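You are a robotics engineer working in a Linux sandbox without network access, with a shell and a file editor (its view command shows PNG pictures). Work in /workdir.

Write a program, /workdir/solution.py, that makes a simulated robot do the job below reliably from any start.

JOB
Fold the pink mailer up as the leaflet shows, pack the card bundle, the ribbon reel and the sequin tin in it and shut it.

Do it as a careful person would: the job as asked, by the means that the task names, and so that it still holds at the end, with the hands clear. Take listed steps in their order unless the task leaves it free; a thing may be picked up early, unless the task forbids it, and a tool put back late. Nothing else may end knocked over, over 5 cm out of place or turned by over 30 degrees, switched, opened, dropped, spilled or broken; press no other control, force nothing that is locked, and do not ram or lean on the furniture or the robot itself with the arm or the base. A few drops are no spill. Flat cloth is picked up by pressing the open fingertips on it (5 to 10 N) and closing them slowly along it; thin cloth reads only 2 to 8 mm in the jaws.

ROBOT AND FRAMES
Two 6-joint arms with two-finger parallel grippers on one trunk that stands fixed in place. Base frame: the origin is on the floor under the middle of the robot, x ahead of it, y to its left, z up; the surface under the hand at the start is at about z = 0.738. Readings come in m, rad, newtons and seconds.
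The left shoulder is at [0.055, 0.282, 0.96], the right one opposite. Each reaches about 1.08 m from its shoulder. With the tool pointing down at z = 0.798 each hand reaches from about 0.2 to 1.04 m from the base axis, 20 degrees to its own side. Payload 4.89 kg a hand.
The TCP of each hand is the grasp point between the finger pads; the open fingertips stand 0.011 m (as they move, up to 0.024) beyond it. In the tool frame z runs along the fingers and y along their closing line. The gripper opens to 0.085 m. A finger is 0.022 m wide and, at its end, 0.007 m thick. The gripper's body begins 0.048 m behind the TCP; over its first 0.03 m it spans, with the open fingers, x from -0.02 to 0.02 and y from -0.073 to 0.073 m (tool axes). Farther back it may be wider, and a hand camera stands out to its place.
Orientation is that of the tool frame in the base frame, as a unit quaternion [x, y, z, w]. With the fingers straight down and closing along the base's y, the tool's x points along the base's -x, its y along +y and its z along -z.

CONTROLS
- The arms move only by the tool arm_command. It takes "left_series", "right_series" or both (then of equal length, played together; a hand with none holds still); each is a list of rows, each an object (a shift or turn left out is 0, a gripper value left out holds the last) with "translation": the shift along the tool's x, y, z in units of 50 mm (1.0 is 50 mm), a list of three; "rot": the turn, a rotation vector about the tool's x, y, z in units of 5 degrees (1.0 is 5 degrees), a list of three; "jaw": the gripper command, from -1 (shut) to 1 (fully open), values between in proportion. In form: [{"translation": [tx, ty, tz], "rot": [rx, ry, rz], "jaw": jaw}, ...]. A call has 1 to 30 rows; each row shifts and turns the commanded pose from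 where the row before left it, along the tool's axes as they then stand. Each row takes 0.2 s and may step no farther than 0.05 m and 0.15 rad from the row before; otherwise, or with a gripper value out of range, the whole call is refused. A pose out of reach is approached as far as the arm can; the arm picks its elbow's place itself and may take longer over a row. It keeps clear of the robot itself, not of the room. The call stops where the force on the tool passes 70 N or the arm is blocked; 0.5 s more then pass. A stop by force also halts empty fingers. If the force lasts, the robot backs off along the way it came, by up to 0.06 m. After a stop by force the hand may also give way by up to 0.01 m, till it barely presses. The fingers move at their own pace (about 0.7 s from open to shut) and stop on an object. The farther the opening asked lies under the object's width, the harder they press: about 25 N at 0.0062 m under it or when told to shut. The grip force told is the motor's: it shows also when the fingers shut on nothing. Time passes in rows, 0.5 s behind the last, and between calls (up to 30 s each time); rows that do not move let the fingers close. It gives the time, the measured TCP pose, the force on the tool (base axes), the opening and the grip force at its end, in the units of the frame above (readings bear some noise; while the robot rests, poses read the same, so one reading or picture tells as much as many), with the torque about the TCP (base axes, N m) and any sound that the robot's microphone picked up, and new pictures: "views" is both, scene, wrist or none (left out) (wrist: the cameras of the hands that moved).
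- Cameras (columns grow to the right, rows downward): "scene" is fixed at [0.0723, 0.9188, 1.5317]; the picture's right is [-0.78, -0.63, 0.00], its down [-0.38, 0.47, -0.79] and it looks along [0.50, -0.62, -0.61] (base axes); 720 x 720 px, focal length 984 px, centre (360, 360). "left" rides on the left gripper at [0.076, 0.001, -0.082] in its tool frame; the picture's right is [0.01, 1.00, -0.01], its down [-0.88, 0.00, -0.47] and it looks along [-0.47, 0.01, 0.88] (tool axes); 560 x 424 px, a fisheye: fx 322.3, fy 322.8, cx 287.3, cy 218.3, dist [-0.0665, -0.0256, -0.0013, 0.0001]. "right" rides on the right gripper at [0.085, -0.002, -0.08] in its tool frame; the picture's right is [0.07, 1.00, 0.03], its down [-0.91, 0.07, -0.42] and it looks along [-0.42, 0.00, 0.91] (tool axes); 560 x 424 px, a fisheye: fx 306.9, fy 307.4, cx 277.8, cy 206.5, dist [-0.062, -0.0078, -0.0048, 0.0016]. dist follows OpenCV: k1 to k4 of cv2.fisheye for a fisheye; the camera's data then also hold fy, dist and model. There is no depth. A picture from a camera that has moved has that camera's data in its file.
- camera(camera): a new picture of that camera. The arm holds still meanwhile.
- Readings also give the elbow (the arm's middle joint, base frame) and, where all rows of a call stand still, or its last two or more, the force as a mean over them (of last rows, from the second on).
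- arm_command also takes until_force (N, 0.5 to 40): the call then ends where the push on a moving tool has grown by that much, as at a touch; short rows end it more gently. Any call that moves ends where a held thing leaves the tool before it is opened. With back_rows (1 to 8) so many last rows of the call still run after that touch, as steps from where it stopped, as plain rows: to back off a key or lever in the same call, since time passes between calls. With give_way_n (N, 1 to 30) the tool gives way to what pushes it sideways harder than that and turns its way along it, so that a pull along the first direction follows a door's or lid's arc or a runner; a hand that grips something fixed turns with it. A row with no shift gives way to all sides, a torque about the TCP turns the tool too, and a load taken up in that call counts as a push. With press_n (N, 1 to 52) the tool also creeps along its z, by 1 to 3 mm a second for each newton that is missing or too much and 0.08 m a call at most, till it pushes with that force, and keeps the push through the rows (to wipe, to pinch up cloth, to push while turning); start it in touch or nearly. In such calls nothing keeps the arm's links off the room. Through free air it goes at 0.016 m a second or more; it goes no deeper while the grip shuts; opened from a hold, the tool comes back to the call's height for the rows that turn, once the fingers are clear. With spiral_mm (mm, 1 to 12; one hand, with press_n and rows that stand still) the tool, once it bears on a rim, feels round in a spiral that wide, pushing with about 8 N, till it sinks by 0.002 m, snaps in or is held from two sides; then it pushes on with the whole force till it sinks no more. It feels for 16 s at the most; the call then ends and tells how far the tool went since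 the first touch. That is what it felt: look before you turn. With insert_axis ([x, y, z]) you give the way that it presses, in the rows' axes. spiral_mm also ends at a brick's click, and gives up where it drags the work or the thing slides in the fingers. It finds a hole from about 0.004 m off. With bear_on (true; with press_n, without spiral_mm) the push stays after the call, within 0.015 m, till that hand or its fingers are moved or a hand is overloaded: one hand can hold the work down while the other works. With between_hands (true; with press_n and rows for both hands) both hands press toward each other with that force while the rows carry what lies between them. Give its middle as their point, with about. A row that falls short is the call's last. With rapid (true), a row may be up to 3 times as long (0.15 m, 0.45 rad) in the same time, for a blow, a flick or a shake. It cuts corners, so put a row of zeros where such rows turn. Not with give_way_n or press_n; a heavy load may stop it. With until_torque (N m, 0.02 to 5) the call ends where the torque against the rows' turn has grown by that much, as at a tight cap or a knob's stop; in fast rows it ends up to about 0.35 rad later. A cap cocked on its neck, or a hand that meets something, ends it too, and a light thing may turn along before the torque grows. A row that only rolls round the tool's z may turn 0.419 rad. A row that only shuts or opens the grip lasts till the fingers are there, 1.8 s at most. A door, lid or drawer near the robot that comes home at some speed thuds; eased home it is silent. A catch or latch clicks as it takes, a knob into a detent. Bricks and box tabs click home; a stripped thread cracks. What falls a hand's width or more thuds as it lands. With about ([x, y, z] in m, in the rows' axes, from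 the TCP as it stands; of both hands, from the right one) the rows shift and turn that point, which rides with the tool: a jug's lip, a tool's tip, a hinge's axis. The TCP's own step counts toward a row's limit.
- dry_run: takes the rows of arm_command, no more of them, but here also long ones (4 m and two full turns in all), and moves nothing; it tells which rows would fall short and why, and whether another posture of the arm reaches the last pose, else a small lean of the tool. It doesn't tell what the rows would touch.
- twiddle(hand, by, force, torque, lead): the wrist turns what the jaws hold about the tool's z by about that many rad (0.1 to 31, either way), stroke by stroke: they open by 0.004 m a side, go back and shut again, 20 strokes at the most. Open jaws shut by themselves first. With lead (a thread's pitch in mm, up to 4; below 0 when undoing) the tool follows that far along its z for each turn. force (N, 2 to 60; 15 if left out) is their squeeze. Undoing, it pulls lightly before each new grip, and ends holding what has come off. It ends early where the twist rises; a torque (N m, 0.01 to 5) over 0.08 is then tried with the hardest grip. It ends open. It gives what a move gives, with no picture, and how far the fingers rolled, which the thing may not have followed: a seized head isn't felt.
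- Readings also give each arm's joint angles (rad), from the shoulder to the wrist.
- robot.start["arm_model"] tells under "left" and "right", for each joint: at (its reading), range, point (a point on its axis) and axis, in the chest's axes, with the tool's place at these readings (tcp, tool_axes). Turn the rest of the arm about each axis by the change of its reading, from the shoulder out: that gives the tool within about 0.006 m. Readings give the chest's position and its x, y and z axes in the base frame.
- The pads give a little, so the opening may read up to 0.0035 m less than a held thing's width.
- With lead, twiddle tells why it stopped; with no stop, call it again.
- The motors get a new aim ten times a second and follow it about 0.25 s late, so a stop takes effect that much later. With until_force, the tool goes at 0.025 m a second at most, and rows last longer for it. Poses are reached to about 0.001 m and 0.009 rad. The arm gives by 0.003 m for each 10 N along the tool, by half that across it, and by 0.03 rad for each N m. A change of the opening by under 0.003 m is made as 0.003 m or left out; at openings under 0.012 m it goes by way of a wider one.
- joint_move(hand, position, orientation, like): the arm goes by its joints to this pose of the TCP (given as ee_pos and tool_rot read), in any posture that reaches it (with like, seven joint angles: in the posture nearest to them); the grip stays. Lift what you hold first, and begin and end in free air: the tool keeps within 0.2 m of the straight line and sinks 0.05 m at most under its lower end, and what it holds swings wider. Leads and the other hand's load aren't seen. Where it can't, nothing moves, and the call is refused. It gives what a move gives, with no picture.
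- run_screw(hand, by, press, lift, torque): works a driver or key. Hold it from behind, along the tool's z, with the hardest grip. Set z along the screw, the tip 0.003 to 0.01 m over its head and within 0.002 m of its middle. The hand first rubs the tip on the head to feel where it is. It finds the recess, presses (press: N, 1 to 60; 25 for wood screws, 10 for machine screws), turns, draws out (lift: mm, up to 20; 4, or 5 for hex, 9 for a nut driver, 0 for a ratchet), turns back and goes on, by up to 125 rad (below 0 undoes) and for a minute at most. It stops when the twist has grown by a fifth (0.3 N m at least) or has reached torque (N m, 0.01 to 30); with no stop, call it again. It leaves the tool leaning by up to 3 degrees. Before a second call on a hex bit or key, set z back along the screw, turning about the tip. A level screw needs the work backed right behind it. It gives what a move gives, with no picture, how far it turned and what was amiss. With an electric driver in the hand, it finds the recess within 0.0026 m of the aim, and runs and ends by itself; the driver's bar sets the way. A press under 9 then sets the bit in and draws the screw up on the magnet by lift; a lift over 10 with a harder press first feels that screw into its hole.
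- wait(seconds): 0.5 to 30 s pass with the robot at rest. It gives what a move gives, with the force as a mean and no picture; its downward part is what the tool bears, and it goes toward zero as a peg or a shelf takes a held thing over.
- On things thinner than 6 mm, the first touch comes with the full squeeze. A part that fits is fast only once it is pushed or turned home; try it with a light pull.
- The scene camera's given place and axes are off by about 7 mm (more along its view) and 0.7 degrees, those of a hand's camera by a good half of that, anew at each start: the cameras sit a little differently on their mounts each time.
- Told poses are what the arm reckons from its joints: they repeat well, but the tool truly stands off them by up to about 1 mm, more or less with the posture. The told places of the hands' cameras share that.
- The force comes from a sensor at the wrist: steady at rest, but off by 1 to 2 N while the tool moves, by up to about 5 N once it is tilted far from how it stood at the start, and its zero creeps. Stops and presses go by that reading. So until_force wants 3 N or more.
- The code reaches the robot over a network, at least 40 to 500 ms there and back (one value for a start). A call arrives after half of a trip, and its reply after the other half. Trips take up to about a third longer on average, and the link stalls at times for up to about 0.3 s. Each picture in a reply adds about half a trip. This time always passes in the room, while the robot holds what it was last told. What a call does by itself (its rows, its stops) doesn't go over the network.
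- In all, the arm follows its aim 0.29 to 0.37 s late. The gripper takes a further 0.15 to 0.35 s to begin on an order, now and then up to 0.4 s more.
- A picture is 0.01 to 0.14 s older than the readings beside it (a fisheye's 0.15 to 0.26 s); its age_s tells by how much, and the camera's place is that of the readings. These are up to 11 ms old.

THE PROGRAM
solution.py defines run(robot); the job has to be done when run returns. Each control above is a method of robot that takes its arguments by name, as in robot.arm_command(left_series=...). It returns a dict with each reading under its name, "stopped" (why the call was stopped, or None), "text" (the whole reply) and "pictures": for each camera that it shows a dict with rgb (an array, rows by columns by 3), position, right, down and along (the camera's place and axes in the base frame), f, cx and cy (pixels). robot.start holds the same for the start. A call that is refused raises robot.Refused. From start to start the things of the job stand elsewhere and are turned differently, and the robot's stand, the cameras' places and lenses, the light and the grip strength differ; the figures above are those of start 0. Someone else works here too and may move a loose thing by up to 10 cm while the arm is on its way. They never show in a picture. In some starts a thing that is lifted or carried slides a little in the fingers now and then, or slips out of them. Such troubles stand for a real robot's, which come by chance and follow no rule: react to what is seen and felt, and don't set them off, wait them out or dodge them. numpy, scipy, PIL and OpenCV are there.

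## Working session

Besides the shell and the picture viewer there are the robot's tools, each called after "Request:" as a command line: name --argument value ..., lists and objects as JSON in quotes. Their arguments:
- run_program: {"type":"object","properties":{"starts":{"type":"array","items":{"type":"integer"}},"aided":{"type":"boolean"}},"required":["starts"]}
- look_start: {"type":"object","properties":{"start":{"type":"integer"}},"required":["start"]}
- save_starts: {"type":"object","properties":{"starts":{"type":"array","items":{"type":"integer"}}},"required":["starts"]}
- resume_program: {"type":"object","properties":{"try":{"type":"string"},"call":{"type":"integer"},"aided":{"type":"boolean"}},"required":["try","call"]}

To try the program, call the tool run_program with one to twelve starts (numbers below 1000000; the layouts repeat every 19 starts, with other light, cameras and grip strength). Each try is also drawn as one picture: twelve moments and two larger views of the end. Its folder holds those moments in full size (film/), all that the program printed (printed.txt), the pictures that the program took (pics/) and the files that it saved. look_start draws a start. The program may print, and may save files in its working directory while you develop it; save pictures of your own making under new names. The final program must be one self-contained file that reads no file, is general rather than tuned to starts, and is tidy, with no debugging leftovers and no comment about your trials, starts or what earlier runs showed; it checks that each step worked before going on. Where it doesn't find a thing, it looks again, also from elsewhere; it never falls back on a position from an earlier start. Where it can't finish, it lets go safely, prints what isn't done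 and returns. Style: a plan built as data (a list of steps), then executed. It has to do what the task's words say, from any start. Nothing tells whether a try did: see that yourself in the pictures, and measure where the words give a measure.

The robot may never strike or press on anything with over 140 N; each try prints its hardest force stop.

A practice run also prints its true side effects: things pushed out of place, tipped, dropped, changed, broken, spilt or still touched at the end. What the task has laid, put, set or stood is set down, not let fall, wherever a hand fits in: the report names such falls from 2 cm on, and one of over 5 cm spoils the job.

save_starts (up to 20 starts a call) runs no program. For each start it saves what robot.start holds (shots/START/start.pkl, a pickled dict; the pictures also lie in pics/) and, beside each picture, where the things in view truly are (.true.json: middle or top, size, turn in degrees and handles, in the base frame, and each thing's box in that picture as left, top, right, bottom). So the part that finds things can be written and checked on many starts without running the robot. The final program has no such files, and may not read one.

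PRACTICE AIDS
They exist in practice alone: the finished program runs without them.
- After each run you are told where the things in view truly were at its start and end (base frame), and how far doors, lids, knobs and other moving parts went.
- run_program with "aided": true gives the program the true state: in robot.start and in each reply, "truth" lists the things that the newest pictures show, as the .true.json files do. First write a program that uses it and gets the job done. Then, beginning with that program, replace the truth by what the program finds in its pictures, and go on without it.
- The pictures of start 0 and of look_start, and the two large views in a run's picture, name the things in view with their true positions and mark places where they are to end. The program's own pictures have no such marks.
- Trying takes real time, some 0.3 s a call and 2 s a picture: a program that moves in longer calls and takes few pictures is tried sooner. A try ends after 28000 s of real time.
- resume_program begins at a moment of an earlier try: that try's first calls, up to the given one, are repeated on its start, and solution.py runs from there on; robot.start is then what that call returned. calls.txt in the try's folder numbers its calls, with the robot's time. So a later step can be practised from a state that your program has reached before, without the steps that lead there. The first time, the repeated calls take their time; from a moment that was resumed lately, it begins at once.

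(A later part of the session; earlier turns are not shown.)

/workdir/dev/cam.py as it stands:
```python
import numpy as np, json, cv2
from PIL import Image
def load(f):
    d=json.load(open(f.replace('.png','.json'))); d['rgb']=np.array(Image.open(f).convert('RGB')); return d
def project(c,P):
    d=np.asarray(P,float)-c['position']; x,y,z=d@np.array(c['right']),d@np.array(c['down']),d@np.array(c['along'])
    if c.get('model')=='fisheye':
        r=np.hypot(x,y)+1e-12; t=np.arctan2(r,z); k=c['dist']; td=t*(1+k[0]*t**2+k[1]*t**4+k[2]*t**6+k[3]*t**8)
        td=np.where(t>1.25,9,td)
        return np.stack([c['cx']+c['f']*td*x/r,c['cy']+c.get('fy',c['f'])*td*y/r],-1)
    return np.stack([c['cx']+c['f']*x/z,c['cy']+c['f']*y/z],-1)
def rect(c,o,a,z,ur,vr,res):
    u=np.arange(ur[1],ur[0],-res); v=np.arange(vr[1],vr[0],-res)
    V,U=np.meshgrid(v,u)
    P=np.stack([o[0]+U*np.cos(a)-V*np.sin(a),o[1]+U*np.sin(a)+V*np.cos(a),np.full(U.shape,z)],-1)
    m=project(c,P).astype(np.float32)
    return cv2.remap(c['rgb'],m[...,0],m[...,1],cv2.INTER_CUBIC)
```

```bash
cd /workdir && cat src/c_vision.py src/f_pack.py src/g_lid.py src/g_place.py src/h_plan.py
```

```text
# ------------------------------------------------------------------ vision

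class View:
    """A picture. Its camera truly sits off the told place by mount: a shift and a turn in the camera's axes."""

    def __init__(self, picture, mount):
        self.picture, self.mount = picture, mount
        rgb = cv2.GaussianBlur(np.asarray(picture["rgb"], np.float32), (0, 0), 0.7)
        self.light = rgb.max(axis=2) / np.percentile(rgb.max(axis=2), 85)
        self.log = np.log(rgb + 8)
        self.pink = self.log @ np.float32([1, -2, 1])

    @property
    def placing(self):
        told = np.column_stack([self.picture[name] for name in ("right", "down", "along")])
        return self.picture["position"] + told @ self.mount[:3], told @ Rotation.from_rotvec(self.mount[3:]).as_matrix()

    def pixels(self, points):
        lens, (eye, axes) = self.picture, self.placing
        rays = (points - eye) @ axes
        across = np.hypot(rays[..., 0], rays[..., 1]) + 1e-9
        angle = np.minimum(np.arctan2(across, rays[..., 2]), 1.3)
        if lens.get("model") == "fisheye":
            radius = angle * np.polyval([*lens["dist"][::-1], 1], angle ** 2)
        else:
            radius = np.tan(angle)
        focal = lens["f"], lens.get("fy", lens["f"])
        return (radius / across)[..., None] * rays[..., :2] * focal + (lens["cx"], lens["cy"])

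    @staticmethod
    def sample(image, pixels):
        return ndimage.map_coordinates(image, [pixels[..., 1], pixels[..., 0]], order=1)

    def shows(self, pixels):
        """Whether these pixels lie in the picture and off the black fingers."""
        return self.sample(self.light, pixels) > 0.3


def first_panels(mailer, eye, points):
    """For each ray from the eye through a point, the number in PANELS of the panel that it meets first, or -1."""
    eye, rays = mailer.local(eye), mailer.local(points) - mailer.local(eye)
    nearest, found = np.full(len(rays), np.inf), np.full(len(rays), -1)
    for number, panel in enumerate(PANELS):
        axes, shift = mailer.placing(panel)
        start, ways, corners = (eye - shift) @ axes, rays @ axes, mailer.outline(panel)
        depth = (BOARD / 2 - start[2]) / (ways[:, 2] + 1e-12)
        hits = start + depth[:, None] * ways
        sides = np.cross(np.roll(corners, -1, axis=0) - corners, hits[:, None] - corners)[..., 2]
        met = ((sides > 0).all(axis=1) | (sides < 0).all(axis=1)) & (depth > 0) & (depth < nearest)
        nearest[met], found[met] = depth[met], number
    return found


def edge_points(mailer, marks):
    """Places marks, each (panel's number, edge's number, share of that edge, face), in the base frame.

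    Gives the points and the directions of their edges.
    """
    points, ways = np.zeros((2, len(marks), 3))
    for number in np.unique(marks[:, 0]).astype(int):
        rows = marks[:, 0] == number
        corners, edges = mailer.outline(PANELS[number]), marks[rows, 1].astype(int)
        axes, shift = mailer.placing(PANELS[number])
        along = corners[edges] - corners[edges - 1]
        flat = corners[edges - 1] + marks[rows, 2:3] * along + marks[rows, 3:] * UP * BOARD / 2
        points[rows], ways[rows] = flat @ axes.T + shift, along @ axes.T
    return mailer.world(points), ways @ mailer.axes.T


def silhouette(mailer, eye):
    """Marks on those edges that the eye sees against the room, and for each the way off the card."""
    marks = []
    for number, panel in enumerate(PANELS):
        (axes, shift), corners = mailer.placing(panel), mailer.outline(panel)
        face = np.sign((mailer.local(eye) - shift) @ axes[:, 2])
        for edge, span in enumerate(np.linalg.norm(corners - np.roll(corners, 1, axis=0), axis=1)):
            count = int(span / 0.007)
            marks += [(number, edge, (index + 0.5) / count, face) for index in range(count)]
    marks = np.array(marks)
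    points, ways = edge_points(mailer, marks)
    off = np.cross(ways, points - eye)
    off /= np.linalg.norm(off, axis=1, keepdims=True)
    card = np.array([first_panels(mailer, eye, points + by * off) >= 0 for by in (-0.009, -0.003, 0.003, 0.009)])
    sense = (card[0] & card[1] & ~card[2] & ~card[3]).astype(int) - (~card[0] & ~card[1] & card[2] & card[3])
    return marks[sense != 0], (off * sense[:, None])[sense != 0]


def match_edges(mailer, view, reach):
    """Looks, so far to both sides of the mailer's silhouette, for where the pink ends.

    Gives the marks that found an edge, its pixels, and the directions of the search.
    """
    marks, off = silhouette(mailer, view.placing[0])
    points = edge_points(mailer, marks)[0]
    pixels = view.pixels(points)
    normals = view.pixels(points + 0.001 * off) - pixels
    scale = np.linalg.norm(normals, axis=1, keepdims=True)
    normals, limits = normals / scale, np.clip(scale * reach * 1000, 3, 60)
    steps = np.arange(-limits.max() - 4, limits.max() + 4, 0.5)
    lines = pixels[:, None] + steps[:, None] * normals[:, None]
    drop = -8 * ndimage.gaussian_filter1d(view.sample(view.pink, lines), 2.5, axis=1, order=1)
    drop *= ndimage.minimum_filter1d(view.shows(lines), 15, axis=1) * (abs(steps) <= limits)
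    best = np.argmax(drop * (1 - 0.3 * abs(steps) / limits), axis=1)
    peak = np.maximum(drop, 0) ** 4 * (abs(steps - steps[best, None]) < 2.2)
    found = drop[np.arange(len(best)), best] > 0.1
    shifts = peak[found] @ steps / peak[found].sum(axis=1)
    return marks[found], pixels[found] + shifts[:, None] * normals[found], normals[found]


def fit_mailer(mailer, views, reaches, loose=(), survey=False):
    """Moves the mailer, and turns its loose panels, until its silhouette matches the views.

    A survey also finds its sizes, the table's height and the cameras' mounts.
    Gives the mailer and the number of marks that agree.
    """
    mounts = list({id(view.mount): view.mount for view in views}.values()) if survey else []
    guess = np.concatenate([mailer.origin[:2], [mailer.yaw], [mailer.folds.get(panel, 0) for panel in loose]])
    spread = np.array([0.03, 0.03, 10] + [8] * len(loose))
    if survey:
        guess = np.concatenate([guess, [mailer.origin[2], mailer.length, mailer.width, mailer.height], *mounts])
        spread = np.concatenate([spread, [0.01] * 4, ([0.003] * 3 + [0.007] * 3) * len(mounts)])

    def built(changes):
        (x, y, yaw), angles, rest = np.split(guess + changes * spread, [3, 3 + len(loose)])
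        moved = replace(mailer, origin=np.array([x, y, mailer.origin[2]]), yaw=yaw,
                        folds={**mailer.folds, **dict(zip(loose, angles))})
        if survey:
            moved.origin[2], moved.length, moved.width, moved.height = rest[:4]
            for mount, values in zip(mounts, rest[4:].reshape(-1, 6)):
                mount[:] = values
        return moved

    def misses(changes, matches):
        marks, pixels, normals = map(np.concatenate, zip(*matches))
        points = np.split(edge_points(built(changes), marks)[0], np.cumsum([len(match[0]) for match in matches]))
        seen = np.concatenate([view.pixels(its_points) for view, its_points in zip(views, points)])
        return ((seen - pixels) * normals).sum(axis=1)

    def costs(changes, matches, blur):
        miss = misses(changes, matches) / blur
        return np.concatenate([np.sign(miss) * np.sqrt(np.log1p(miss ** 2)), changes])

    changes = np.zeros(len(guess))
    for reach in reaches:
        matches = [match_edges(built(changes), view, reach) for view in views]
        changes = least_squares(costs, changes, args=(matches, 200 * reach), max_nfev=12).x
    agreeing = int((abs(misses(changes, matches)) < 1.5).sum())
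    return built(changes), agreeing


# ----------------------------------------------------------------- packing

GRIP_HEIGHT = 0.004     # of the fingertips over the underside of a gift
TILT = 16               # a gift is tilted so far as it goes in, to keep the hand off the side wall


def berth(job, name):
    """Where a gift goes in the mailer's frame, and how far the hand leans to the front there.

    The bundle takes one half of the floor, and the reel and the tin share the other one.
    All keep clear of where the lid's wings and its tuck flap come down.
    """
    mailer, side = job.mailer, job.gift_side
    bundle, reel, tin = (job.gifts[each].width / 2 for each in (BUNDLE, REEL, TIN))
    at_reel = np.array([mailer.width / 2 - 0.003 - reel, -side * min(reel + 0.024, mailer.length / 2 - 0.028 - reel), BOARD])
    return {BUNDLE: (np.array([0.006, side * (bundle + 0.008), BOARD]), 20),
            REEL: (at_reel, 24),
            TIN: (np.array([at_reel[0] - reel - 0.001 - tin, -side * (tin + 0.013), BOARD]), 2)}[name]


def grip_pose(gift, camera_heading, lean):
    """The pose of a hand that has a lying gift in its jaws."""
    way = toward(camera_heading)
    height = GRIP_HEIGHT + PAD_HALF * np.sin(np.radians(lean)) / 2
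    return tip_pose(gift.top + UP * (height - GIFT_HEIGHT), tool_axes(way, way, lean), gift.width)


def setting_pose(job, name):
    """The pose in which a hand has just set a gift down in its berth."""
    (spot, lean), gift = berth(job, name), job.gifts[name]
    level = grip_pose(replace(gift, top=spot + UP * GIFT_HEIGHT), 180, lean)
    side = np.sign(spot[1])
    edge, tilt = spot - side * V * gift.width / 2, turn(U, side * TILT)
    return Pose(job.mailer.world(edge + tilt @ (level.at - edge)), job.mailer.axes @ tilt @ level.axes)


def way_down(job, name):
    """The path from over the mailer down to its floor, a little in front of a gift's berth."""
    mailer, setting = job.mailer, setting_pose(job, name)
    play = min(0.008, (mailer.width - 0.006 - job.gifts[REEL].width - job.gifts[TIN].width) / 2)
    centring = play + 0.4 * berth(job, name)[0][0]
    return [setting.shifted(mailer.axes @ (-short, 0, height))
            for short, height in ((centring, mailer.height + 0.02), (play, 0.035), (play, -0.012))]


def way_in(job, name, grip):
    """The path from just over a gift, wide of the lid's wings, to over the mailer."""
    mailer, start, goal = job.mailer, grip.shifted(UP * 0.03), way_down(job, name)[0]
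    u, v, low = mailer.local(start.at)
    wide = job.gift_side * (mailer.length / 2 + 0.15)
    corners = [(u, max(v, wide, key=abs), low), (-0.03, wide, mailer.local(goal.at)[2])]
    return [start, Pose(mailer.world(corners[0]), start.axes), Pose(mailer.world(corners[1]), goal.axes), goal]


def way_out(job, name, grip):
    """The path on which an empty hand comes to where its camera has a close view of a gift."""
    return [pose.shifted(UP * rise).opened(grip.opening)
            for pose, rise in zip(way_in(job, name, grip)[2::-1], (0.05, 0.08, 0.08))]


def choose_grip(job, name, headings=range(0, 360, 20)):
    """The open pose round a gift that has the most room to spare on the way there and back."""
    arms, gift, side, lean = job.arms, job.gifts[name], job.gift_side, berth(job, name)[1]
    others = replace(job, gifts={other: job.gifts[other] for other in job.gifts if other != name})

    def choice(camera_heading, slant):
        level = grip_pose(gift, camera_heading, lean)
        grip = tip_pose(level.at + level.axes[:, 2] * tip_length(gift.width),
                        turn(np.cross(UP, arms.homeward(side, gift.top)), slant) @ level.axes, min(OPEN, gift.width + 0.02))
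        way = arms.steps({side: way_out(job, name, grip) + [grip] + way_in(job, name, grip)}, 0.1)[side][::2] + [grip]
        balls, radii = map(np.concatenate, zip(*(arms.bulk(side, pose) for pose in way)))
        spare = min(arms.slack(side, way), room(others, side, [grip]) + 0.005, (job.mailer.distances(balls) - radii).min() + 0.01)
        return min(spare, 0.015) - 2e-5 * len(way) - 0.0007 * slant, grip

    if gift.yaw is None:
        ways = product(headings, range(0, 40 - lean, 10))
    else:
        ways = product((gift.yaw, gift.yaw + 180), (0, 10))
    return max((choice(*way) for way in ways), key=lambda each: each[0])[1]


def take_gift(job, name):
    arms, side, grip = job.arms, job.gift_side, choose_grip(job, name)
    arms.travel({side: way_out(job, name, grip)}, rest=2, views="wrist")
    gift = look_at_gift(job, name)
    grip = choose_grip(job, name, [tilt_and_heading(grip.axes)[1]])
    arms.travel({side: [grip.shifted(UP * 0.02)]})
    if not arms.feel(side, -UP * 0.045, 4, step=0.004) or job.mailer.local(arms.tip(side))[2] > 0.019:
        raise Failed(f"the fingers did not get down beside the {name}")
    rise = GRIP_HEIGHT + tip_length(gift.width) - tip_length(grip.opening) - abs(grip.axes[2, 1]) * grip.opening / 4
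    arms.move({side: [arms.aim[side].shifted(UP * rise)]})
    arms.set_jaws(side, 0)
    if abs(arms.opening(side) - gift.width) > 0.007:
        raise Failed(f"the {name} is not in the jaws")
    gift.width = arms.opening(side)


def pack(job, name):
    arms, mailer, side = job.arms, job.mailer, job.gift_side
    take_gift(job, name)
    gift, way = job.gifts[name], way_in(job, name, arms.aim[side])
    arms.move({side: way}, step=0.03, carrying=True)
    down = way_down(job, name)
    arms.move({side: down}, step=0.005, carrying=True, until_force=5)
    if arms.pose(side).at[2] > setting_pose(job, name).at[2] + 0.014:
        raise Failed(f"the {name} did not get down to the mailer's floor")
    arms.move({side: [arms.aim[side].shifted((setting_pose(job, name).at - down[-1].at) * (1, 1, 0) + UP * 0.002)]}, step=0.003)
    arms.set_jaws(side, gift.width + 0.008)
    arms.travel({side: [down[0].shifted(UP * 0.01), way[2].shifted(UP * 0.05)]})
    gift.top = mailer.world(berth(job, name)[0] + UP * GIFT_HEIGHT)
    confirm(job, {})


# ----------------------------------------------------------------- the lid

def tuck_grips(job, side, angles):
    """The poses of a hand that has the upright lid's tuck flap in its jaws at these angles."""
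    mailer = job.mailer
    point = [mailer.tuck_line + mailer.tuck_length - 0.032, side * (mailer.wing_line - 0.037), BOARD / 2]
    slant = mailer.folds[BACK] + mailer.folds.get(LID, 0) - 90
    return job.arms.easiest(side, ([mailer.pose(mailer.folded(TUCK, point, {TUCK: angle}),
                                                turn(-V, slant + angle) @ tool_axes(side * V, side * V, lean))
                                    for angle in angles] for lean in (20, 35, 50, 65)))


def wing_sweep(mailer, side, last):
    """The poses in which a fingertip swings a wing of the upright lid in to this angle."""
    point = [mailer.lid_line + 0.62 * mailer.width, side * (mailer.wing_line + mailer.wing_depth - 0.016), 0]
    poses = []
    for angle in (-30, *np.linspace(0, last, 9)):
        forward, outward = np.interp(angle, (0, 150), (8, 30)), np.interp(angle, (60, 160), (35, 10))
        poses.append(pushing(mailer, ("wing", side), point, angle, turn(-V, forward) @ tool_axes(-U, side * V, outward)))
    return poses


def fold_wing(job, side):
    """The other hand steadies the lid by its tuck flap."""
    arms, mailer = job.arms, job.mailer
    sweep, (grip,) = wing_sweep(mailer, side, 165), tuck_grips(job, -side, [0])
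    approach(job, {-side: grip.opened(0.05), side: sweep[0]}, 0.055)
    pinch(job, -side, grip, "the tuck flap")
    arms.move({side: sweep[1:]}, step=0.015)
    arms.wait(SETTING_TIME)
    arms.move({side: sweep[-2:3:-1]}, step=0.03)
    arms.set_jaws(-side, 0.04)
    confirm(job, {("wing", side): 95})


def hold_rim(job, side):
    """Sets two fingertips on a side wall, clear of the lid, and leaves them pressing."""
    mailer = job.mailer
    spot = [-0.01, side * (mailer.length / 2 + 0.005), mailer.height + 0.009]
    approach(job, {side: mailer.pose(spot, tool_axes(side * V, side * V, 22), 0.05)})
    job.arms.bear_down(side, 30)


def fold_tuck(job):
    arms, side = job.arms, -job.near
    grips = tuck_grips(job, side, np.linspace(0, 88, 12))
    hold_rim(job, -side)
    approach(job, {side: grips[0].opened(0.05)}, 0.055)
    pinch(job, side, grips[0], "the tuck flap")
    arms.move({side: grips[1:]})
    arms.wait(SETTING_TIME)
    arms.move({side: grips[:5:-1]})
    arms.set_jaws(side, 0.045)
    confirm(job, {TUCK: 50})


def shut_lid(job):
    """One open finger bends the tuck flap in behind the front wall, and the other one presses the lid down."""
    arms, mailer, side = job.arms, job.mailer, job.near
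    radius, flap, inside = mailer.tuck_line - mailer.lid_line, mailer.tuck_length, mailer.width - 0.014
    tuck = np.degrees(np.arccos((inside ** 2 - radius ** 2 - flap ** 2) / (2 * radius * flap)))
    entry = 90 - heading(radius * U + flap * toward(tuck))
    on_flap, on_lid = U * (mailer.tuck_line + 0.62 * flap), U * (mailer.tuck_line - 0.8 * flap)
    across = mailer.folded(LID, on_lid, {LID: entry}) - mailer.folded(TUCK, on_flap, {LID: entry, TUCK: tuck})
    opening, lean = np.linalg.norm(across), heading(across[::2])

    def guiding(lid, angle):
        slant = lean + max(0, lid - entry)
        back_of_finger = PAD_THICK * np.interp(lid + angle - slant, (75, 105), (1, 0))
        point = mailer.folded(TUCK, on_flap, {LID: lid, TUCK: angle})
        return mailer.pose(point + turn(-V, slant) @ U * (back_of_finger + opening / 2),
                           tool_axes(side * V, -U, slant), opening)

    def pressing(lid, slant, width):
        point = mailer.folded(LID, on_lid, {LID: lid})
        return mailer.pose(point - turn(-V, slant) @ U * width / 2, tool_axes(side * V, -U, slant), width)

    hold_rim(job, -side)
    approach(job, {side: guiding(0, 25)}, 0.04)
    arms.move({side: [guiding(*way) for way in ((0, 45), (4, 60), (8, 80), (12, 100))]}, step=0.006)
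    arms.move({side: [guiding(lid, 100) for lid in np.linspace(20, entry - 10, 5)]}, step=0.01)
    arms.move({side: [guiding(entry + past, tuck) for past in (-6, 0, 7)]}, step=0.004)
    arms.move({side: [pressing(entry + 9, 12, opening)]}, step=0.004)
    arms.move({side: [pressing(lid, 5, opening + 0.015) for lid in np.linspace(entry + 10, 86, 5)]}, step=0.004)
    arms.feel(side, -UP * 0.02, 10)
    arms.wait(SETTING_TIME)
    arms.move({side: [arms.aim[side].shifted(UP * 0.02)]}, step=0.005)
    confirm(job, {LID: 90, TUCK: 90})


# ------------------------------------------------------ placing the mailer

ENOUGH = 0.02       # room to spare that is worth sliding the mailer for
ELBOW_ROOM = 0.5    # the arms are cramped with the mailer nearer than this to their bases
TRAY_REACH = 0.08   # the gifts' tray ends within this distance of their middles


def part_way(start, goal, share):
    """The mailer on its way from start to goal. It goes sideways first, and ahead and round later."""
    origin = start.origin + (goal.origin - start.origin) * (share ** 2, 1 - (1 - share) ** 2, 0)
    return replace(start, origin=origin, yaw=start.yaw + wrapped(goal.yaw - start.yaw) * share ** 2)


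def sliding(job, side, goal):
    """The poses of a hand that goes along just over a side panel while the mailer moves to where goal lies."""
    arms, mailer = job.arms, job.mailer
    if ("inner", side) in mailer.folds:
        spot = [-0.02, side * mailer.ear_line, mailer.height + 0.012]
    else:
        spot = [-0.01, side * (mailer.length / 2 + 0.045), BOARD + 0.012]
    places = [part_way(mailer, goal, share) for share in np.linspace(0, 1, 13)]
    home, out = places[8].axes.T @ arms.homeward(side, places[8].world(spot)), side * V
    return arms.easiest(side, ([place.pose(spot, tool_axes(home, way, 18)) for place in places]
                               for way in (out + home, home, out, out - home)))


def slide(job, goal):
    """Presses a hand on each side panel and slides the mailer to where goal lies."""
    arms, paths = job.arms, {side: sliding(job, side, goal) for side in HAND}
    approach(job, {side: path[0] for side, path in paths.items()})
    for side in HAND:
        if not arms.feel(side, -UP * 0.02, 4):
            raise Failed("a hand found nothing to press on")
    arms.move({side: [pose.shifted(arms.aim[side].at - path[0].at - UP * 0.003) for pose in path]
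               for side, path in paths.items()}, step=0.008)
    job.mailer.origin, job.mailer.yaw = goal.origin, goal.yaw
    confirm(job, {})


def seek_room(job, spare, shifts, yaws):
    """Slides the mailer by one of these shifts and to one of these yaws, no more than it takes to have room to spare."""
    mailer, tops = job.mailer, np.array([gift.top for gift in job.gifts.values()])
    closest = min(TRAY_REACH, *mailer.distances(tops)) - 0.002

    def effort(place):
        return np.hypot(np.linalg.norm(place.origin - mailer.origin), 0.001 * (place.yaw - mailer.yaw))

    def merit(place):
        if any(part_way(mailer, place, share).distances(tops).min() < closest for share in (0.25, 0.5, 0.75, 1)):
            return -np.inf
        return min(spare(replace(job, mailer=place)), *(job.arms.slack(side, sliding(job, side, place)) for side in HAND))

    best, most = mailer, -np.inf
    for place in sorted((replace(mailer, origin=mailer.origin + shift, yaw=yaw) for shift, yaw in product(shifts, yaws)),
                        key=effort):
        found = merit(place)
        if found > most + 0.004:
            best, most = place, found
        if most >= ENOUGH - 0.004:
            break
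    if effort(best) > 0.002:
        slide(job, best)


def from_gifts(job):
    """The level direction from the gifts to the mailer."""
    return unit((job.mailer.origin - np.mean([gift.top for gift in job.gifts.values()], axis=0)) * (1, 1, 0))


def room_for_walls(job):
    mailer = replace(job.mailer, folds={FRONT: 72, BACK: 80})
    spare = [np.hypot(*(mailer.origin - base)[:2]) - ELBOW_ROOM for base in job.arms.base.values()]
    for side in HAND:
        spare.append(room(job, side, [
            *ear_sweep(mailer, ("back ear", side))[::4], *ear_sweep(mailer, ("front ear", side))[::4],
            bracing(mailer, side), front_grip(mailer, side), side_grip(mailer, side, 0),
            lifting(mailer, ("outer", side), side * V * (mailer.side_end + 0.03), 5, 35)]))
    return min(spare)


def room_to_finish(job):
    job = replace(job, mailer=replace(job.mailer, folds={BACK: 88}))
    poses = {side: [*wing_sweep(job.mailer, side, 165)[::3], *tuck_grips(job, side, [0])] for side in HAND}
    poses[job.gift_side] += [setting_pose(job, name) for name in job.gifts]
    return min(job.arms.slack(side, [pose.shifted(UP * 0.04) for pose in poses[side]]) for side in HAND)


def place_blank(job):
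    """The flat blank is wide, so it is hardly shifted."""
    shifts = np.outer((0, 0.02, 0.04, 0.06), V * np.sign(from_gifts(job)[1]))
    seek_room(job, lambda placed: share_back_wall(placed)[2], shifts, np.linspace(np.clip(job.mailer.yaw, -5, 45), 0, 4))


def place_for_walls(job):
    """With its lid off the table the mailer can move back. It hardly moves toward the table's near edge."""
    shifts = [U * ahead + V * np.sign(from_gifts(job)[1]) * aside
              for ahead, aside in product(np.arange(-0.04, 0.17, 0.02), np.arange(0, 0.15, 0.02))]
    seek_room(job, room_for_walls, shifts, np.linspace(np.clip(job.mailer.yaw, 0, 30), 3, 3))


def place_for_lid(job):
    """The mailer is small now, and the table surely goes on toward the gifts."""
    shifts = np.outer(np.arange(0, 0.11, 0.02), -from_gifts(job))
    seek_room(job, room_to_finish, shifts, np.linspace(np.clip(job.mailer.yaw, -8, 12), 0, 3))


# ---------------------------------------------------------------- the plan

PLAN = [
    ("measure the blank", survey),
    ("lay the blank where its back wall is in reach", place_blank),
    ("raise the back wall", raise_back_wall),
    ("slide the mailer to where its other walls are in reach", place_for_walls),
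    ("raise the front wall", raise_front_wall),
    ("fold the left ears in", fold_ears, LEFT),
    ("fold the right ears in", fold_ears, RIGHT),
    ("raise the left side wall", raise_side_wall, LEFT),
    ("raise the right side wall", raise_side_wall, RIGHT),
    ("roll the right side wall over", roll_side_wall, RIGHT),
    ("roll the left side wall over", roll_side_wall, LEFT),
    ("slide the mailer to where its lid is in reach", place_for_lid),
    ("pack the card bundle", pack, BUNDLE),
    ("pack the ribbon reel", pack, REEL),
    ("pack the sequin tin", pack, TIN),
    ("fold the lid's left wing", fold_wing, LEFT),
    ("fold the lid's right wing", fold_wing, RIGHT),
    ("fold the tuck flap", fold_tuck),
    ("shut the lid", shut_lid),
]
```

```bash
cd /workdir && cat dev/hooks.py dev/build.py dev/lib.py dev/l dev/s dev/p dev/m.py; ls runs | tail -20
```

```text
# ===== development hooks =====
import builtins, time as _time, pickle as _pickle, base64 as _b64, traceback as _tb, sys as _sys
def log(*a):
    with open('log.txt','a') as f: builtins.print(*a,file=f)
class Spy:
    def __init__(s,robot,n0):
        s.r=robot; s.start=robot.start; s.Refused=robot.Refused; s.n=n0; s.T={}; s.job=None; s.old={}; s.note(robot.start); s.verbose=True; s.step=''
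    def note(s,r):
        new={t['name'].replace('pink mailer','').strip():t for t in r.get('truth',[])}
        s.T.update(new)
        if s.job and s.job.mailer:
            for w,sg in (('back',1),('front',-1)):
                ax=[s.job.mailer.axes.T@new[k]['axis'] for k in ('left '+w+' ear','right '+w+' ear') if k in new]
                if w+' wall' not in new and ax and w+' wall' in s.T:
                    a=sum(x*np.sign(x[2]+1e-9) for x in ax); s.T[w+' wall']=dict(s.T[w+' wall'],now=float(np.degrees(np.arctan2(a[2],sg*a[0])))%180 if a[2]>.05 else 0)
    def joints(s,every=False):
        ab={'front wall':'F','back wall':'B','lid':'lid','tuck flap':'tuck'}
        for sd in ('left','right'):
            for k,v in (('front ear','fe'),('back ear','be'),('outer wall','o'),('wall top','t'),('inner wall','i'),('lid wing','w')): ab[sd+' '+k]=sd[0].upper()+v
        out=[]
        for k,v in ab.items():
            if k in s.T and (abs(s.T[k]['now']-s.old.get(k,0))>=1.5 or every and abs(s.T[k]['now'])>1): out.append(f"{v}={s.T[k]['now']:.0f}"); s.old[k]=s.T[k]['now']
        if '' in s.T and s.job and s.job.mailer:
            m=s.T['']; M=s.job.mailer; d=M.local(m['centre'])*1000; st=np.array([*d,wrapped(m['yaw']+90-M.yaw),m['tilt']])
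            if every or np.abs(st-s.old.get('',0)).max()>1.3: out.append(f"|box({d[0]:.0f},{d[1]:.0f},{d[2]:.0f}) y{st[3]:.0f} t{m['tilt']}"); s.old['']=st
        return ' '.join(out)
    def __getattr__(s,name):
        f=getattr(s.r,name)
        def call(**k):
            r=f(**k); s.n+=1; s.note(r)
            if r.get('pictures'):
                with open('seen.txt','a') as g: builtins.print(_b64.b64encode(_pickle.dumps(dict(n=s.n,step=s.step,model=freeze(s.job.mailer),T=s.T,fresh=[t['name'] for t in r.get('truth',[])],open={h:r.get(h+'_opening') for h in HAND.values()}))).decode(),file=g)
            fr=_sys._getframe(1)
            while 'self' in fr.f_locals: fr=fr.f_back
            o=f"{s.n} {fr.f_code.co_name[:12]}:{fr.f_lineno-fr.f_code.co_firstlineno} "
            for sd,h in HAND.items():
                if (h+'_series' in k or name=='wait') and s.job and s.job.mailer:
                    A=s.job.mailer.axes; F=A.T@r[h+'_ft_force']; e=A.T@(r[h+'_ee_pos']-s.job.arms.aim[sd].at)*1000
                    o+=f"{h[0]}"+(f" F({F[0]:.0f},{F[1]:.0f},{F[2]:.0f})" if np.abs(F).max()>1.8 else '')+(f" e({e[0]:.0f},{e[1]:.0f},{e[2]:.0f})" if np.abs(e).max()>1.5 else '')+(f" o{r[h+'_opening']*1000:.1f}" if r[h+'_opening']>0.0002 else '')+"; "
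                elif s.job and s.job.mailer and name!='camera' and np.abs(r[h+'_ft_force']).max()>6:
                    A=s.job.mailer.axes; F=A.T@r[h+'_ft_force']; d=A.T@np.subtract(r[h+'_ee_pos'],s.job.arms.reply[h+'_ee_pos'])*1000
                    if np.abs(F-s.old.get(h,0)).max()>2.5 or np.abs(d).max()>1: o+=f"[{h[0]} F({F[0]:.0f},{F[1]:.0f},{F[2]:.0f})"+(f" d({d[0]:.0f},{d[1]:.0f},{d[2]:.0f})" if np.abs(d).max()>1 else '')+"] "; s.old[h]=F
            extra=[l for l in r['text'].split('\n') if l and not l.startswith(('time','left_','right_','chest','left joints','right joints')) and 'picture' not in l and 'camera' not in l]
            extra=['touch' if 'as much as was asked' in e else 'LEFT-TOOL' if 'left the tool' in e else e[:130] for e in extra]
            if s.verbose or [e for e in extra if e!='touch']: log(o+s.joints(),*extra)
            return r
        return call
def true_mailer(job,dims=None):
    T=job.arms.robot.T; m=T['']; a=m['yaw']+90
    for p,q,add in (('right outer wall','left outer wall',-90),):
        if p in T and q in T:
            b=heading(np.subtract(T[q]['pivot'],T[p]['pivot']))+add
            if abs(wrapped(b-a))<1: a+=wrapped(b-a)/2
    o=np.array(m['centre'])-[0,0,0.0013]
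    if job.mailer is None:
        H=2*np.linalg.norm(np.subtract(T['back wall']['centre'],T['back wall']['pivot']))
        for sd in ('left','right'):
            if sd+' wall top' in T and sd+' outer wall' in T: H=np.linalg.norm(np.subtract(T[sd+' wall top']['pivot'],T[sd+' outer wall']['pivot']))+0.0005
        job.mailer=Mailer(o,a,m['size'][0],m['size'][1],H)
    else: job.mailer.origin=o; job.mailer.yaw=a
def snap(job,*cams):
    for c in cams or ('scene',): job.arms.robot.camera(camera=c)
def true_gifts(job):
    for k in (BUNDLE,REEL,TIN):
        t=job.arms.robot.T.get(k)
        if t: job.gifts[k]=Gift(k,np.add(t['centre'],[0,0,t['size'][2]/2]),*t['size'][:2],t['yaw'] if k==BUNDLE else None)
NAMES={FRONT:'front wall',BACK:'back wall',LID:'lid',TUCK:'tuck flap',**{(k,sd):h+' '+n for sd,h in HAND.items() for k,n in (('front ear','front ear'),('back ear','back ear'),('outer','outer wall'),('rim','wall top'),('inner','inner wall'),('wing','lid wing'))}}
def use_truth():
    def t_locate(job,*a,**k):
        true_mailer(job); T=job.arms.robot.T
        for p in (FRONT,BACK,LID,TUCK):
            if NAMES[p] in T and (p in job.mailer.folds or abs(T[NAMES[p]]['now'])>3): job.mailer.folds[p]=T[NAMES[p]]['now']
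    def t_look(job,name):
        old=dict(job.gifts); true_gifts(job); job.gifts={**old,name:job.gifts[name]}; return job.gifts[name]
    globals().update(locate=t_locate,look_at_gift=t_look)
def gift_log(job):
    T=job.arms.robot.T
    return ' '.join(f"{k[:4]}{np.round(job.mailer.local(T[k]['centre'])*1000).astype(int).tolist()}t{T[k].get('tilt')}" for k in (BUNDLE,REEL,TIN) if k in T and job.mailer and abs(job.mailer.local(T[k]['centre'])[1])<.15)
def P(a,b=None): return [s[1:] for s in PLAN[a:b]]
def dev_run(robot,steps,state=None,n0=0,verbose=True):
    spy=Spy(robot,n0); spy.verbose=verbose; job=Job(Arms(spy)); spy.job=job; t0=_time.time()
    if TRUTH: use_truth()
    if state:
        d=_pickle.loads(_b64.b64decode(state)); job.arms.aim={k:Pose(*v) for k,v in d.pop('aim').items()}; job.arms.home={k:Pose(*v) for k,v in d.pop('home').items()}
        spy.T={**d.pop('T'),**spy.T}
        for k,v in d.items(): setattr(job,k,thaw(v))
    for step in steps:
        spy.step=step[0].__name__+str(step[1:]); log('==',step[0].__name__,*step[1:],f"t={job.arms.reply['time']:.0f} call={spy.n}",spy.joints(True),gift_log(job))
        try: step[0](job,*step[1:])
        except Exception as e:
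            log('FAILED',repr(e) if isinstance(e,Failed) else _tb.format_exc()); snap(job,'scene','left','right'); break
        save_state(job)
    log('== end',f"t={job.arms.reply['time']:.0f} real={_time.time()-t0:.0f} call={spy.n}",spy.joints(True),gift_log(job))
    return job
def save_state(job):
    spy=job.arms.robot; d={k:freeze(v) for k,v in vars(job).items() if k!='arms'}; d['T']=spy.T
    for a in ('aim','home'): d[a]={k:tuple(v) for k,v in getattr(job.arms,a).items()}
    open(f'state_{spy.n}.txt','w').write(_b64.b64encode(_pickle.dumps(d)).decode())
def freeze(v):
    if hasattr(v,'__dataclass_fields__'): return ('@',type(v).__name__,{k:freeze(x) for k,x in vars(v).items()})
    if isinstance(v,dict): return {k:freeze(x) for k,x in v.items()}
    if isinstance(v,list): return [freeze(x) for x in v]
    return v
def thaw(v):
    if isinstance(v,tuple) and len(v)==3 and isinstance(v[0],str) and v[0]=='@': return globals()[v[1]](**{k:thaw(x) for k,x in v[2].items()})
    if isinstance(v,dict): return {k:thaw(x) for k,x in v.items()}
    if isinstance(v,list): return [thaw(x) for x in v]
    return v
#!/usr/bin/env python3
"""build.py final | build.py 'steps' [run call]"""
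import sys,glob,os
os.chdir('/workdir')
src=''.join(open(f).read() for f in sorted(glob.glob('src/*.py')))
if sys.argv[1]!='final':
    state,n0=None,0
    if len(sys.argv)>2:
        n0=int(sys.argv[3]); state=open(glob.glob(f'runs/{sys.argv[2]}*/**/state_{n0}.txt',recursive=True)[0]).read()
    src+=f"\nTRUTH={os.environ.get('TRUTH','1')}"+open('dev/hooks.py').read()+(open('dev/extra.py').read() if os.path.exists('dev/extra.py') else '')+f"\ndef run(robot):\n    return dev_run(robot,[{sys.argv[1]}],{state!r},{n0})\n"
compile(src,'solution.py','exec'); open('solution.py','w').write(src)
import sys,glob,json,types,pickle,numpy as np,cv2
sys.path.insert(0,'/workdir/dev')
import cam
S=types.ModuleType('S'); sys.modules['S']=S
exec(compile(''.join(open(f).read() for f in sorted(glob.glob('/workdir/src/*.py'))),'src','exec'),S.__dict__)
def truth(n):
    T={}
    for c in ['scene','left','right']:
        for t in json.load(open(f'/workdir/shots/{n}/pics/000_{c}.true.json'))['things']: T[t['name'].replace('pink mailer','').strip()]=t
    return T
def true_mailer(n):
    T=truth(n); m=T['']; a=m['yaw']+90
    for p,q in (('right wall top','left wall top'),('right outer wall','left outer wall')):
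        if p in T and q in T: a=S.heading(np.subtract(T[q]['pivot'],T[p]['pivot']))-90; break
    H=2*np.linalg.norm(np.subtract(T['back wall']['centre'],T['back wall']['pivot']))
    Hs=[np.linalg.norm(np.subtract(T[sd+' wall top']['pivot'],T[sd+' outer wall']['pivot']))+0.0005 for sd in ('left','right') if sd+' wall top' in T and sd+' outer wall' in T]
    return S.Mailer(np.array(m['centre'])-[0,0,.0013],a,m['size'][0],m['size'][1],np.mean(Hs) if Hs else H)
def views(files,mounts=None):
    mounts=mounts if mounts is not None else {}
    return [S.View(cam.load(f),mounts.setdefault(f[:-4].split('_')[-1],np.zeros(6))) for f in files],mounts
def top(v,m,ur,vr,res,z=0.0025):
    Vv,Uu=np.meshgrid(np.arange(vr[1],vr[0],-res),np.arange(ur[1],ur[0],-res))
    p=v.pixels(m.world(np.stack([Uu,Vv,Uu*0+z],-1))).astype(np.float32)
    return cv2.remap(v.picture['rgb'],p[...,0],p[...,1],cv2.INTER_CUBIC)
def draw(v,m,k=2):
    im=cv2.resize(v.picture['rgb'],None,fx=k,fy=k,interpolation=cv2.INTER_CUBIC)
    for p in S.PANELS:
        o=m.world(m.folded(p,m.outline(p))); o=np.concatenate([np.linspace(a,b,8) for a,b in zip(o,np.roll(o,-1,0))])
        cv2.polylines(im,[(((v.pixels(o)+.5)*k-.5)*8).astype(np.int32)],True,(0,0,255),1,cv2.LINE_AA,3)
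    for q in S.match_edges(m,v,.004)[1]: cv2.circle(im,tuple(int(x) for x in (q+.5)*k),1,(0,255,0),-1)
    return im
def save(ims,cols=2):
    from PIL import Image
    h=max(i.shape[0] for i in ims); w=max(i.shape[1] for i in ims); ims=[np.pad(i,((0,h-i.shape[0]),(0,w-i.shape[1]),(0,0))) for i in ims]
    ims+=[ims[0]*0]*(-len(ims)%cols); Image.fromarray(np.vstack([np.hstack(ims[i:i+cols]) for i in range(0,len(ims),cols)])).save('/tmp/a.png')
def diff(f,m): return f"d={np.round(m.local(f.origin)*1000,1)} yaw={f.yaw-m.yaw:.2f} LWH={np.round(1000*np.array([f.length-m.length,f.width-m.width,f.height-m.height]),1)}"
#!/bin/bash
# l [start] [grep pattern] : log of the newest run of that start
d=$(ls -d /workdir/runs/*_start${1:-*} | tail -1); echo $d; grep -E "${2:-.}" $(find $d -name log.txt)
#!/bin/bash
# s [n]: last n lines of each log of the newest run
r=$(ls /workdir/runs | tail -1 | cut -d_ -f1); for d in $(ls -dv /workdir/runs/${r}_*); do echo "# $(basename $d)"; tail -${1:-3} $(find $d -name log.txt) | cut -c1-260; done
#!/bin/bash
d=$(ls -d /workdir/runs/* | tail -1); /workdir/dev/m.py /tmp/a.png 3 ${2:-424} $(ls $d/pics/*.png | tail -${1:-3})
#!/usr/bin/env python3
# montage: m.py out cols height files...
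import sys
from PIL import Image, ImageDraw
out,cols,h=sys.argv[1],int(sys.argv[2]),int(sys.argv[3]); ims=[]
for f in sys.argv[4:]:
    im=Image.open(f).convert('RGB'); im=im.resize((im.width*h//im.height,h),Image.LANCZOS); ImageDraw.Draw(im).text((3,3),f.split('/')[-1],fill=(255,255,0)); ims.append(im)
rows=[ims[i:i+cols] for i in range(0,len(ims),cols)]
W=Image.new('RGB',(max(sum(i.width for i in r) for r in rows),h*len(rows)))
for j,r in enumerate(rows):
    x=0
    for im in r: W.paste(im,(x,j*h)); x+=im.width
W.save(out)
037_start7
037_start8
037_start9
038_start0
039_start0
040_start0
041_start0
042_start0
043_start0
044_start0
044_start11
044_start14
044_start6
045_start14
046_start20
046_start25
046_start26
046_start29
046_start32
046_start33
```

```bash
cd /workdir && for s in 25 26; do dev/l $s | cut -c1-170 | tail -n +8; done
```

```text
4 survey:3 l o85.3; r F(-0,0,2) o85.3; 
== place_blank t=12 call=4 |box(0,0,1) y0 t0 
== raise_back_wall t=12 call=4 |box(0,0,1) y0 t0 
5 approach:2 r; 
6 raise_back_w:5 r F(-10,1,34) e(-0,-0,-3); 
7 raise_back_w:5 r F(-2,2,36) e(3,-0,0); 
8 approach:2 l e(-0,3,-0); [r F(-1,1,36)] 
9 prise_up:8 l e(0,-0,3);  touch
10 prise_up:11 l F(10,3,2) e(-8,-2,2); 
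11 prise_up:12 l e(-12,-4,0); 
12 prise_up:14 l e(-12,-4,0); 
13 prise_up:17 l; 
14 prise_up:18 l; 
15 prise_up:11 l F(11,3,3) e(-8,-2,2); 
16 prise_up:12 l e(-13,-4,-0); 
17 prise_up:14 l e(-13,-3,-0); 
18 prise_up:17 l; lid=4
19 prise_up:18 l F(-0,-1,2); 
20 prise_up:11 l F(12,2,4) e(-8,-2,2); 
21 prise_up:12 l F(2,0,-1) e(-13,-4,-1); B=44 lid=18 Lw=8
22 prise_up:14 l e(-14,-4,-1); B=11 Lw=0
23 raise_back_w:10 l o85.3; 
24 raise_back_w:11 l o85.3; B=62 lid=15 Lw=11 |box(0,-1,1) y-1 t0
25 pinch:2 l F(2,1,4) e(2,1,2) o3.2; B=89 lid=2 Lw=1
26 raise_back_w:14 r F(-1,0,3) e(1,-1,-21) o85.3; B=82 lid=8 |box(-11,-1,1) y-1 t0
27 raise_back_w:15 l F(-2,1,6) e(-1,-0,2) o3.2; B=135 lid=3 |box(-2,-4,1) y-1 t0
28 raise_back_w:16 l F(-2,1,6) e(-1,-0,2) o3.2; r o85.3; 
29 raise_back_w:17 l F(1,-2,9) e(2,-0,3) o3.2; B=80 lid=-1 Lo=2 |box(1,-3,4) y-2 t1
30 raise_back_w:18 l e(2,0,3) o60.1; B=74 lid=3 |box(-3,-2,1) y-1 t0
31 withdraw:3 l o84.8; r o85.3; 
32 withdraw:3 l o84.8; r o85.3; 
== place_for_walls t=90 call=32 B=75 lid=3 Lfe=1 Lw=1 |box(0,0,1) y0 t0 
33 approach:2 l; r; 
34 slide:5 l e(0,-0,11); Lo=-0 touch
35 slide:5 r e(-0,0,11);  touch
36 slide:7 l F(-3,1,6) e(-1,0,3); r F(2,-3,6) e(1,-1,3); B=71 |box(19,74,1) y-31 t0
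37 withdraw:3 l o85.3; r o85.3; B=68 |box(5,-11,1) y6 t0
== raise_front_wall t=116 call=37 B=68 lid=4 Lfe=1 Lw=1 |box(0,0,1) y-0 t0 
38 approach:2 l; 
39 raise_front_:10 l F(-11,-1,38) e(0,0,-6); 
40 raise_front_:10 l F(-1,-3,42) e(4,0,0); 
41 approach:2 [l F(-2,-3,42)] r; 
42 prise_up:8 r e(-0,0,4);  touch
43 prise_up:11 r F(-3,1,6) e(17,0,2); 
44 prise_up:12 r e(18,-0,0); 
45 prise_up:14 r e(17,-0,-0); 
46 prise_up:17 r; 
47 prise_up:18 r; 
48 prise_up:11 r F(-11,-2,6) e(18,0,2); 
49 prise_up:12 r e(21,-0,-0); F=3
50 prise_up:14 r e(22,-0,0); 
51 prise_up:17 r; 
52 prise_up:18 r; 
53 prise_up:11 r F(-14,-3,6) e(13,1,2); 
54 prise_up:12 r e(17,-0,1); 
55 prise_up:14 r e(17,0,-0); 
56 prise_up:17 r; 
57 prise_up:18 r; 
58 prise_up:11 r F(-15,-0,7) e(13,1,2); 
59 prise_up:12 r e(18,-0,-0); 
60 prise_up:14 r e(18,0,-0); 
61 prise_up:17 r; 
62 prise_up:18 r; 
63 prise_up:11 r F(-18,-3,8) e(13,0,2); 
64 prise_up:12 r e(18,-0,-0); F=4
65 prise_up:14 r e(18,-0,-1); 
66 prise_up:17 r; 
67 prise_up:18 r; 
FAILED Failed('the card kept slipping off the fingertips')
68 snap:1  taken
69 snap:1  taken
70 snap:1  taken
== end t=179 real=282 call=70 F=4 B=68 lid=4 Lfe=1 Lw=1 |box(0,0,1) y-0 t0 
4 survey:3 l F(1,-2,1) o85.1; r F(2,-1,1) o85.1; 
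== place_blank t=13 call=4 |box(0,0,1) y0 t0 
== raise_back_wall t=13 call=4 |box(0,0,1) y0 t0 
5 approach:2 r; 
6 raise_back_w:5 r F(-6,-7,32) e(-0,-0,-3); 
7 raise_back_w:5 r F(1,1,37) e(3,2,0); 
8 approach:2 l; [r F(1,1,36)] 
9 prise_up:8 l F(1,-2,2) e(-0,0,4);  touch
10 prise_up:11 l F(10,0,2) e(-6,-2,2); 
11 prise_up:12 l e(-8,-3,0); 
12 prise_up:14 l e(-9,-3,0); 
13 prise_up:17 l; 
14 prise_up:18 l; 
15 prise_up:11 l F(11,2,2) e(-6,-2,2); 
16 prise_up:12 l e(-10,-3,-1); B=5
17 prise_up:14 l e(-10,-3,0); 
18 prise_up:17 l; 
19 prise_up:18 l; 
20 prise_up:11 l F(11,3,2) e(-7,-2,2); 
21 prise_up:12 l F(3,-0,-0) e(-9,-3,0); B=47 lid=11 Lw=8
22 prise_up:14 l e(-10,-3,1); B=12 Lw=0
23 raise_back_w:10 l F(-0,-3,2) o85.1; 
24 raise_back_w:11 l o85.1; [r F(-2,-5,35) d(-0,-1,0)] B=64 lid=7 Lw=21 |box(1,-2,1) y-1 t0
25 pinch:2 l F(3,-1,3) o2.8; B=90 lid=1 Lw=2
26 raise_back_w:14 [l F(1,-3,7) d(0,-1,0)] r e(2,2,-20) o85.1; B=88 |box(-3,-3,1) y-2 t0
27 raise_back_w:15 l F(1,-4,4) o2.8; B=135 |box(-3,-6,1) y-1 t0
28 raise_back_w:16 l F(0,-3,5) o2.8; r o85.1; Lbe=-2
29 raise_back_w:17 l F(-0,-4,3) o2.8; B=78 Lfe=2 Lo=2 Lw=5 |box(-6,-2,5) y-5 t2
30 raise_back_w:18 l F(-1,-3,2) o59.8; B=76 Lo=0 |box(-6,-2,1) y-5 t0
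31 withdraw:3 l F(0,-2,0) o84.7; r e(0,2,-1) o85.1; 
== place_for_walls t=93 call=31 B=75 Lfe=1 Lbe=-1 Lw=5 Rbe=-1 |box(0,0,1) y-0 t0 
32 approach:2 l; r; 
33 slide:5 l e(-0,-0,9);  touch
34 slide:5 r e(0,-0,11);  touch
35 slide:7 l F(-1,-0,5) e(-1,1,2); r F(-3,-1,7) e(-1,1,3); |box(18,-1,1) y1 t0
36 withdraw:3 l o84.7; r o85.1; |box(-2,1,1) y1 t0
== raise_front_wall t=111 call=36 B=74 Lfe=1 Lbe=-1 Lw=5 Rbe=-1 |box(0,0,1) y0 t0 
37 approach:2 l F(1,-2,0); 
38 raise_front_:10 l F(-8,-6,39) e(0,0,-6); B=72
39 raise_front_:10 l F(1,-4,41) e(3,1,0); 
40 approach:2 [l F(1,-4,41)] r; 
41 prise_up:8 r F(0,-1,2) e(0,0,3);  touch
42 prise_up:11 r F(-13,-2,7) e(15,1,2); 
43 prise_up:12 r e(20,-0,-0); F=8
44 prise_up:14 r e(20,-0,-0); 
45 prise_up:17 r; 
46 prise_up:18 r; 
47 prise_up:11 r F(-17,-5,7) e(10,1,2); 
48 prise_up:12 r e(15,0,0); 
49 prise_up:14 r e(15,0,0); 
50 prise_up:17 r; 
51 prise_up:18 r F(1,1,2); 
52 prise_up:11 r F(-17,-5,8) e(10,1,2); 
53 prise_up:12 r e(16,0,-1); 
54 prise_up:14 r e(16,1,-1); 
55 prise_up:17 r; 
56 prise_up:18 r; 
57 prise_up:11 r F(-15,-6,7) e(10,1,2); 
58 prise_up:12 r e(15,0,-0); 
59 prise_up:14 r e(16,1,-0); 
60 prise_up:17 r; 
61 prise_up:18 r; 
62 prise_up:11 r F(-16,-4,6) e(10,0,2); 
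63 prise_up:12 r e(16,0,-0); F=10
64 prise_up:14 r e(16,0,-0); 
65 prise_up:17 r; 
66 prise_up:18 r; 
FAILED Failed('the card kept slipping off the fingertips')
67 snap:1  taken
68 snap:1  taken
69 snap:1  taken
== end t=180 real=253 call=69 F=10 B=72 Lfe=1 Lbe=-1 Lw=5 Rbe=-1 |box(0,0,1) y-1 t0 
```

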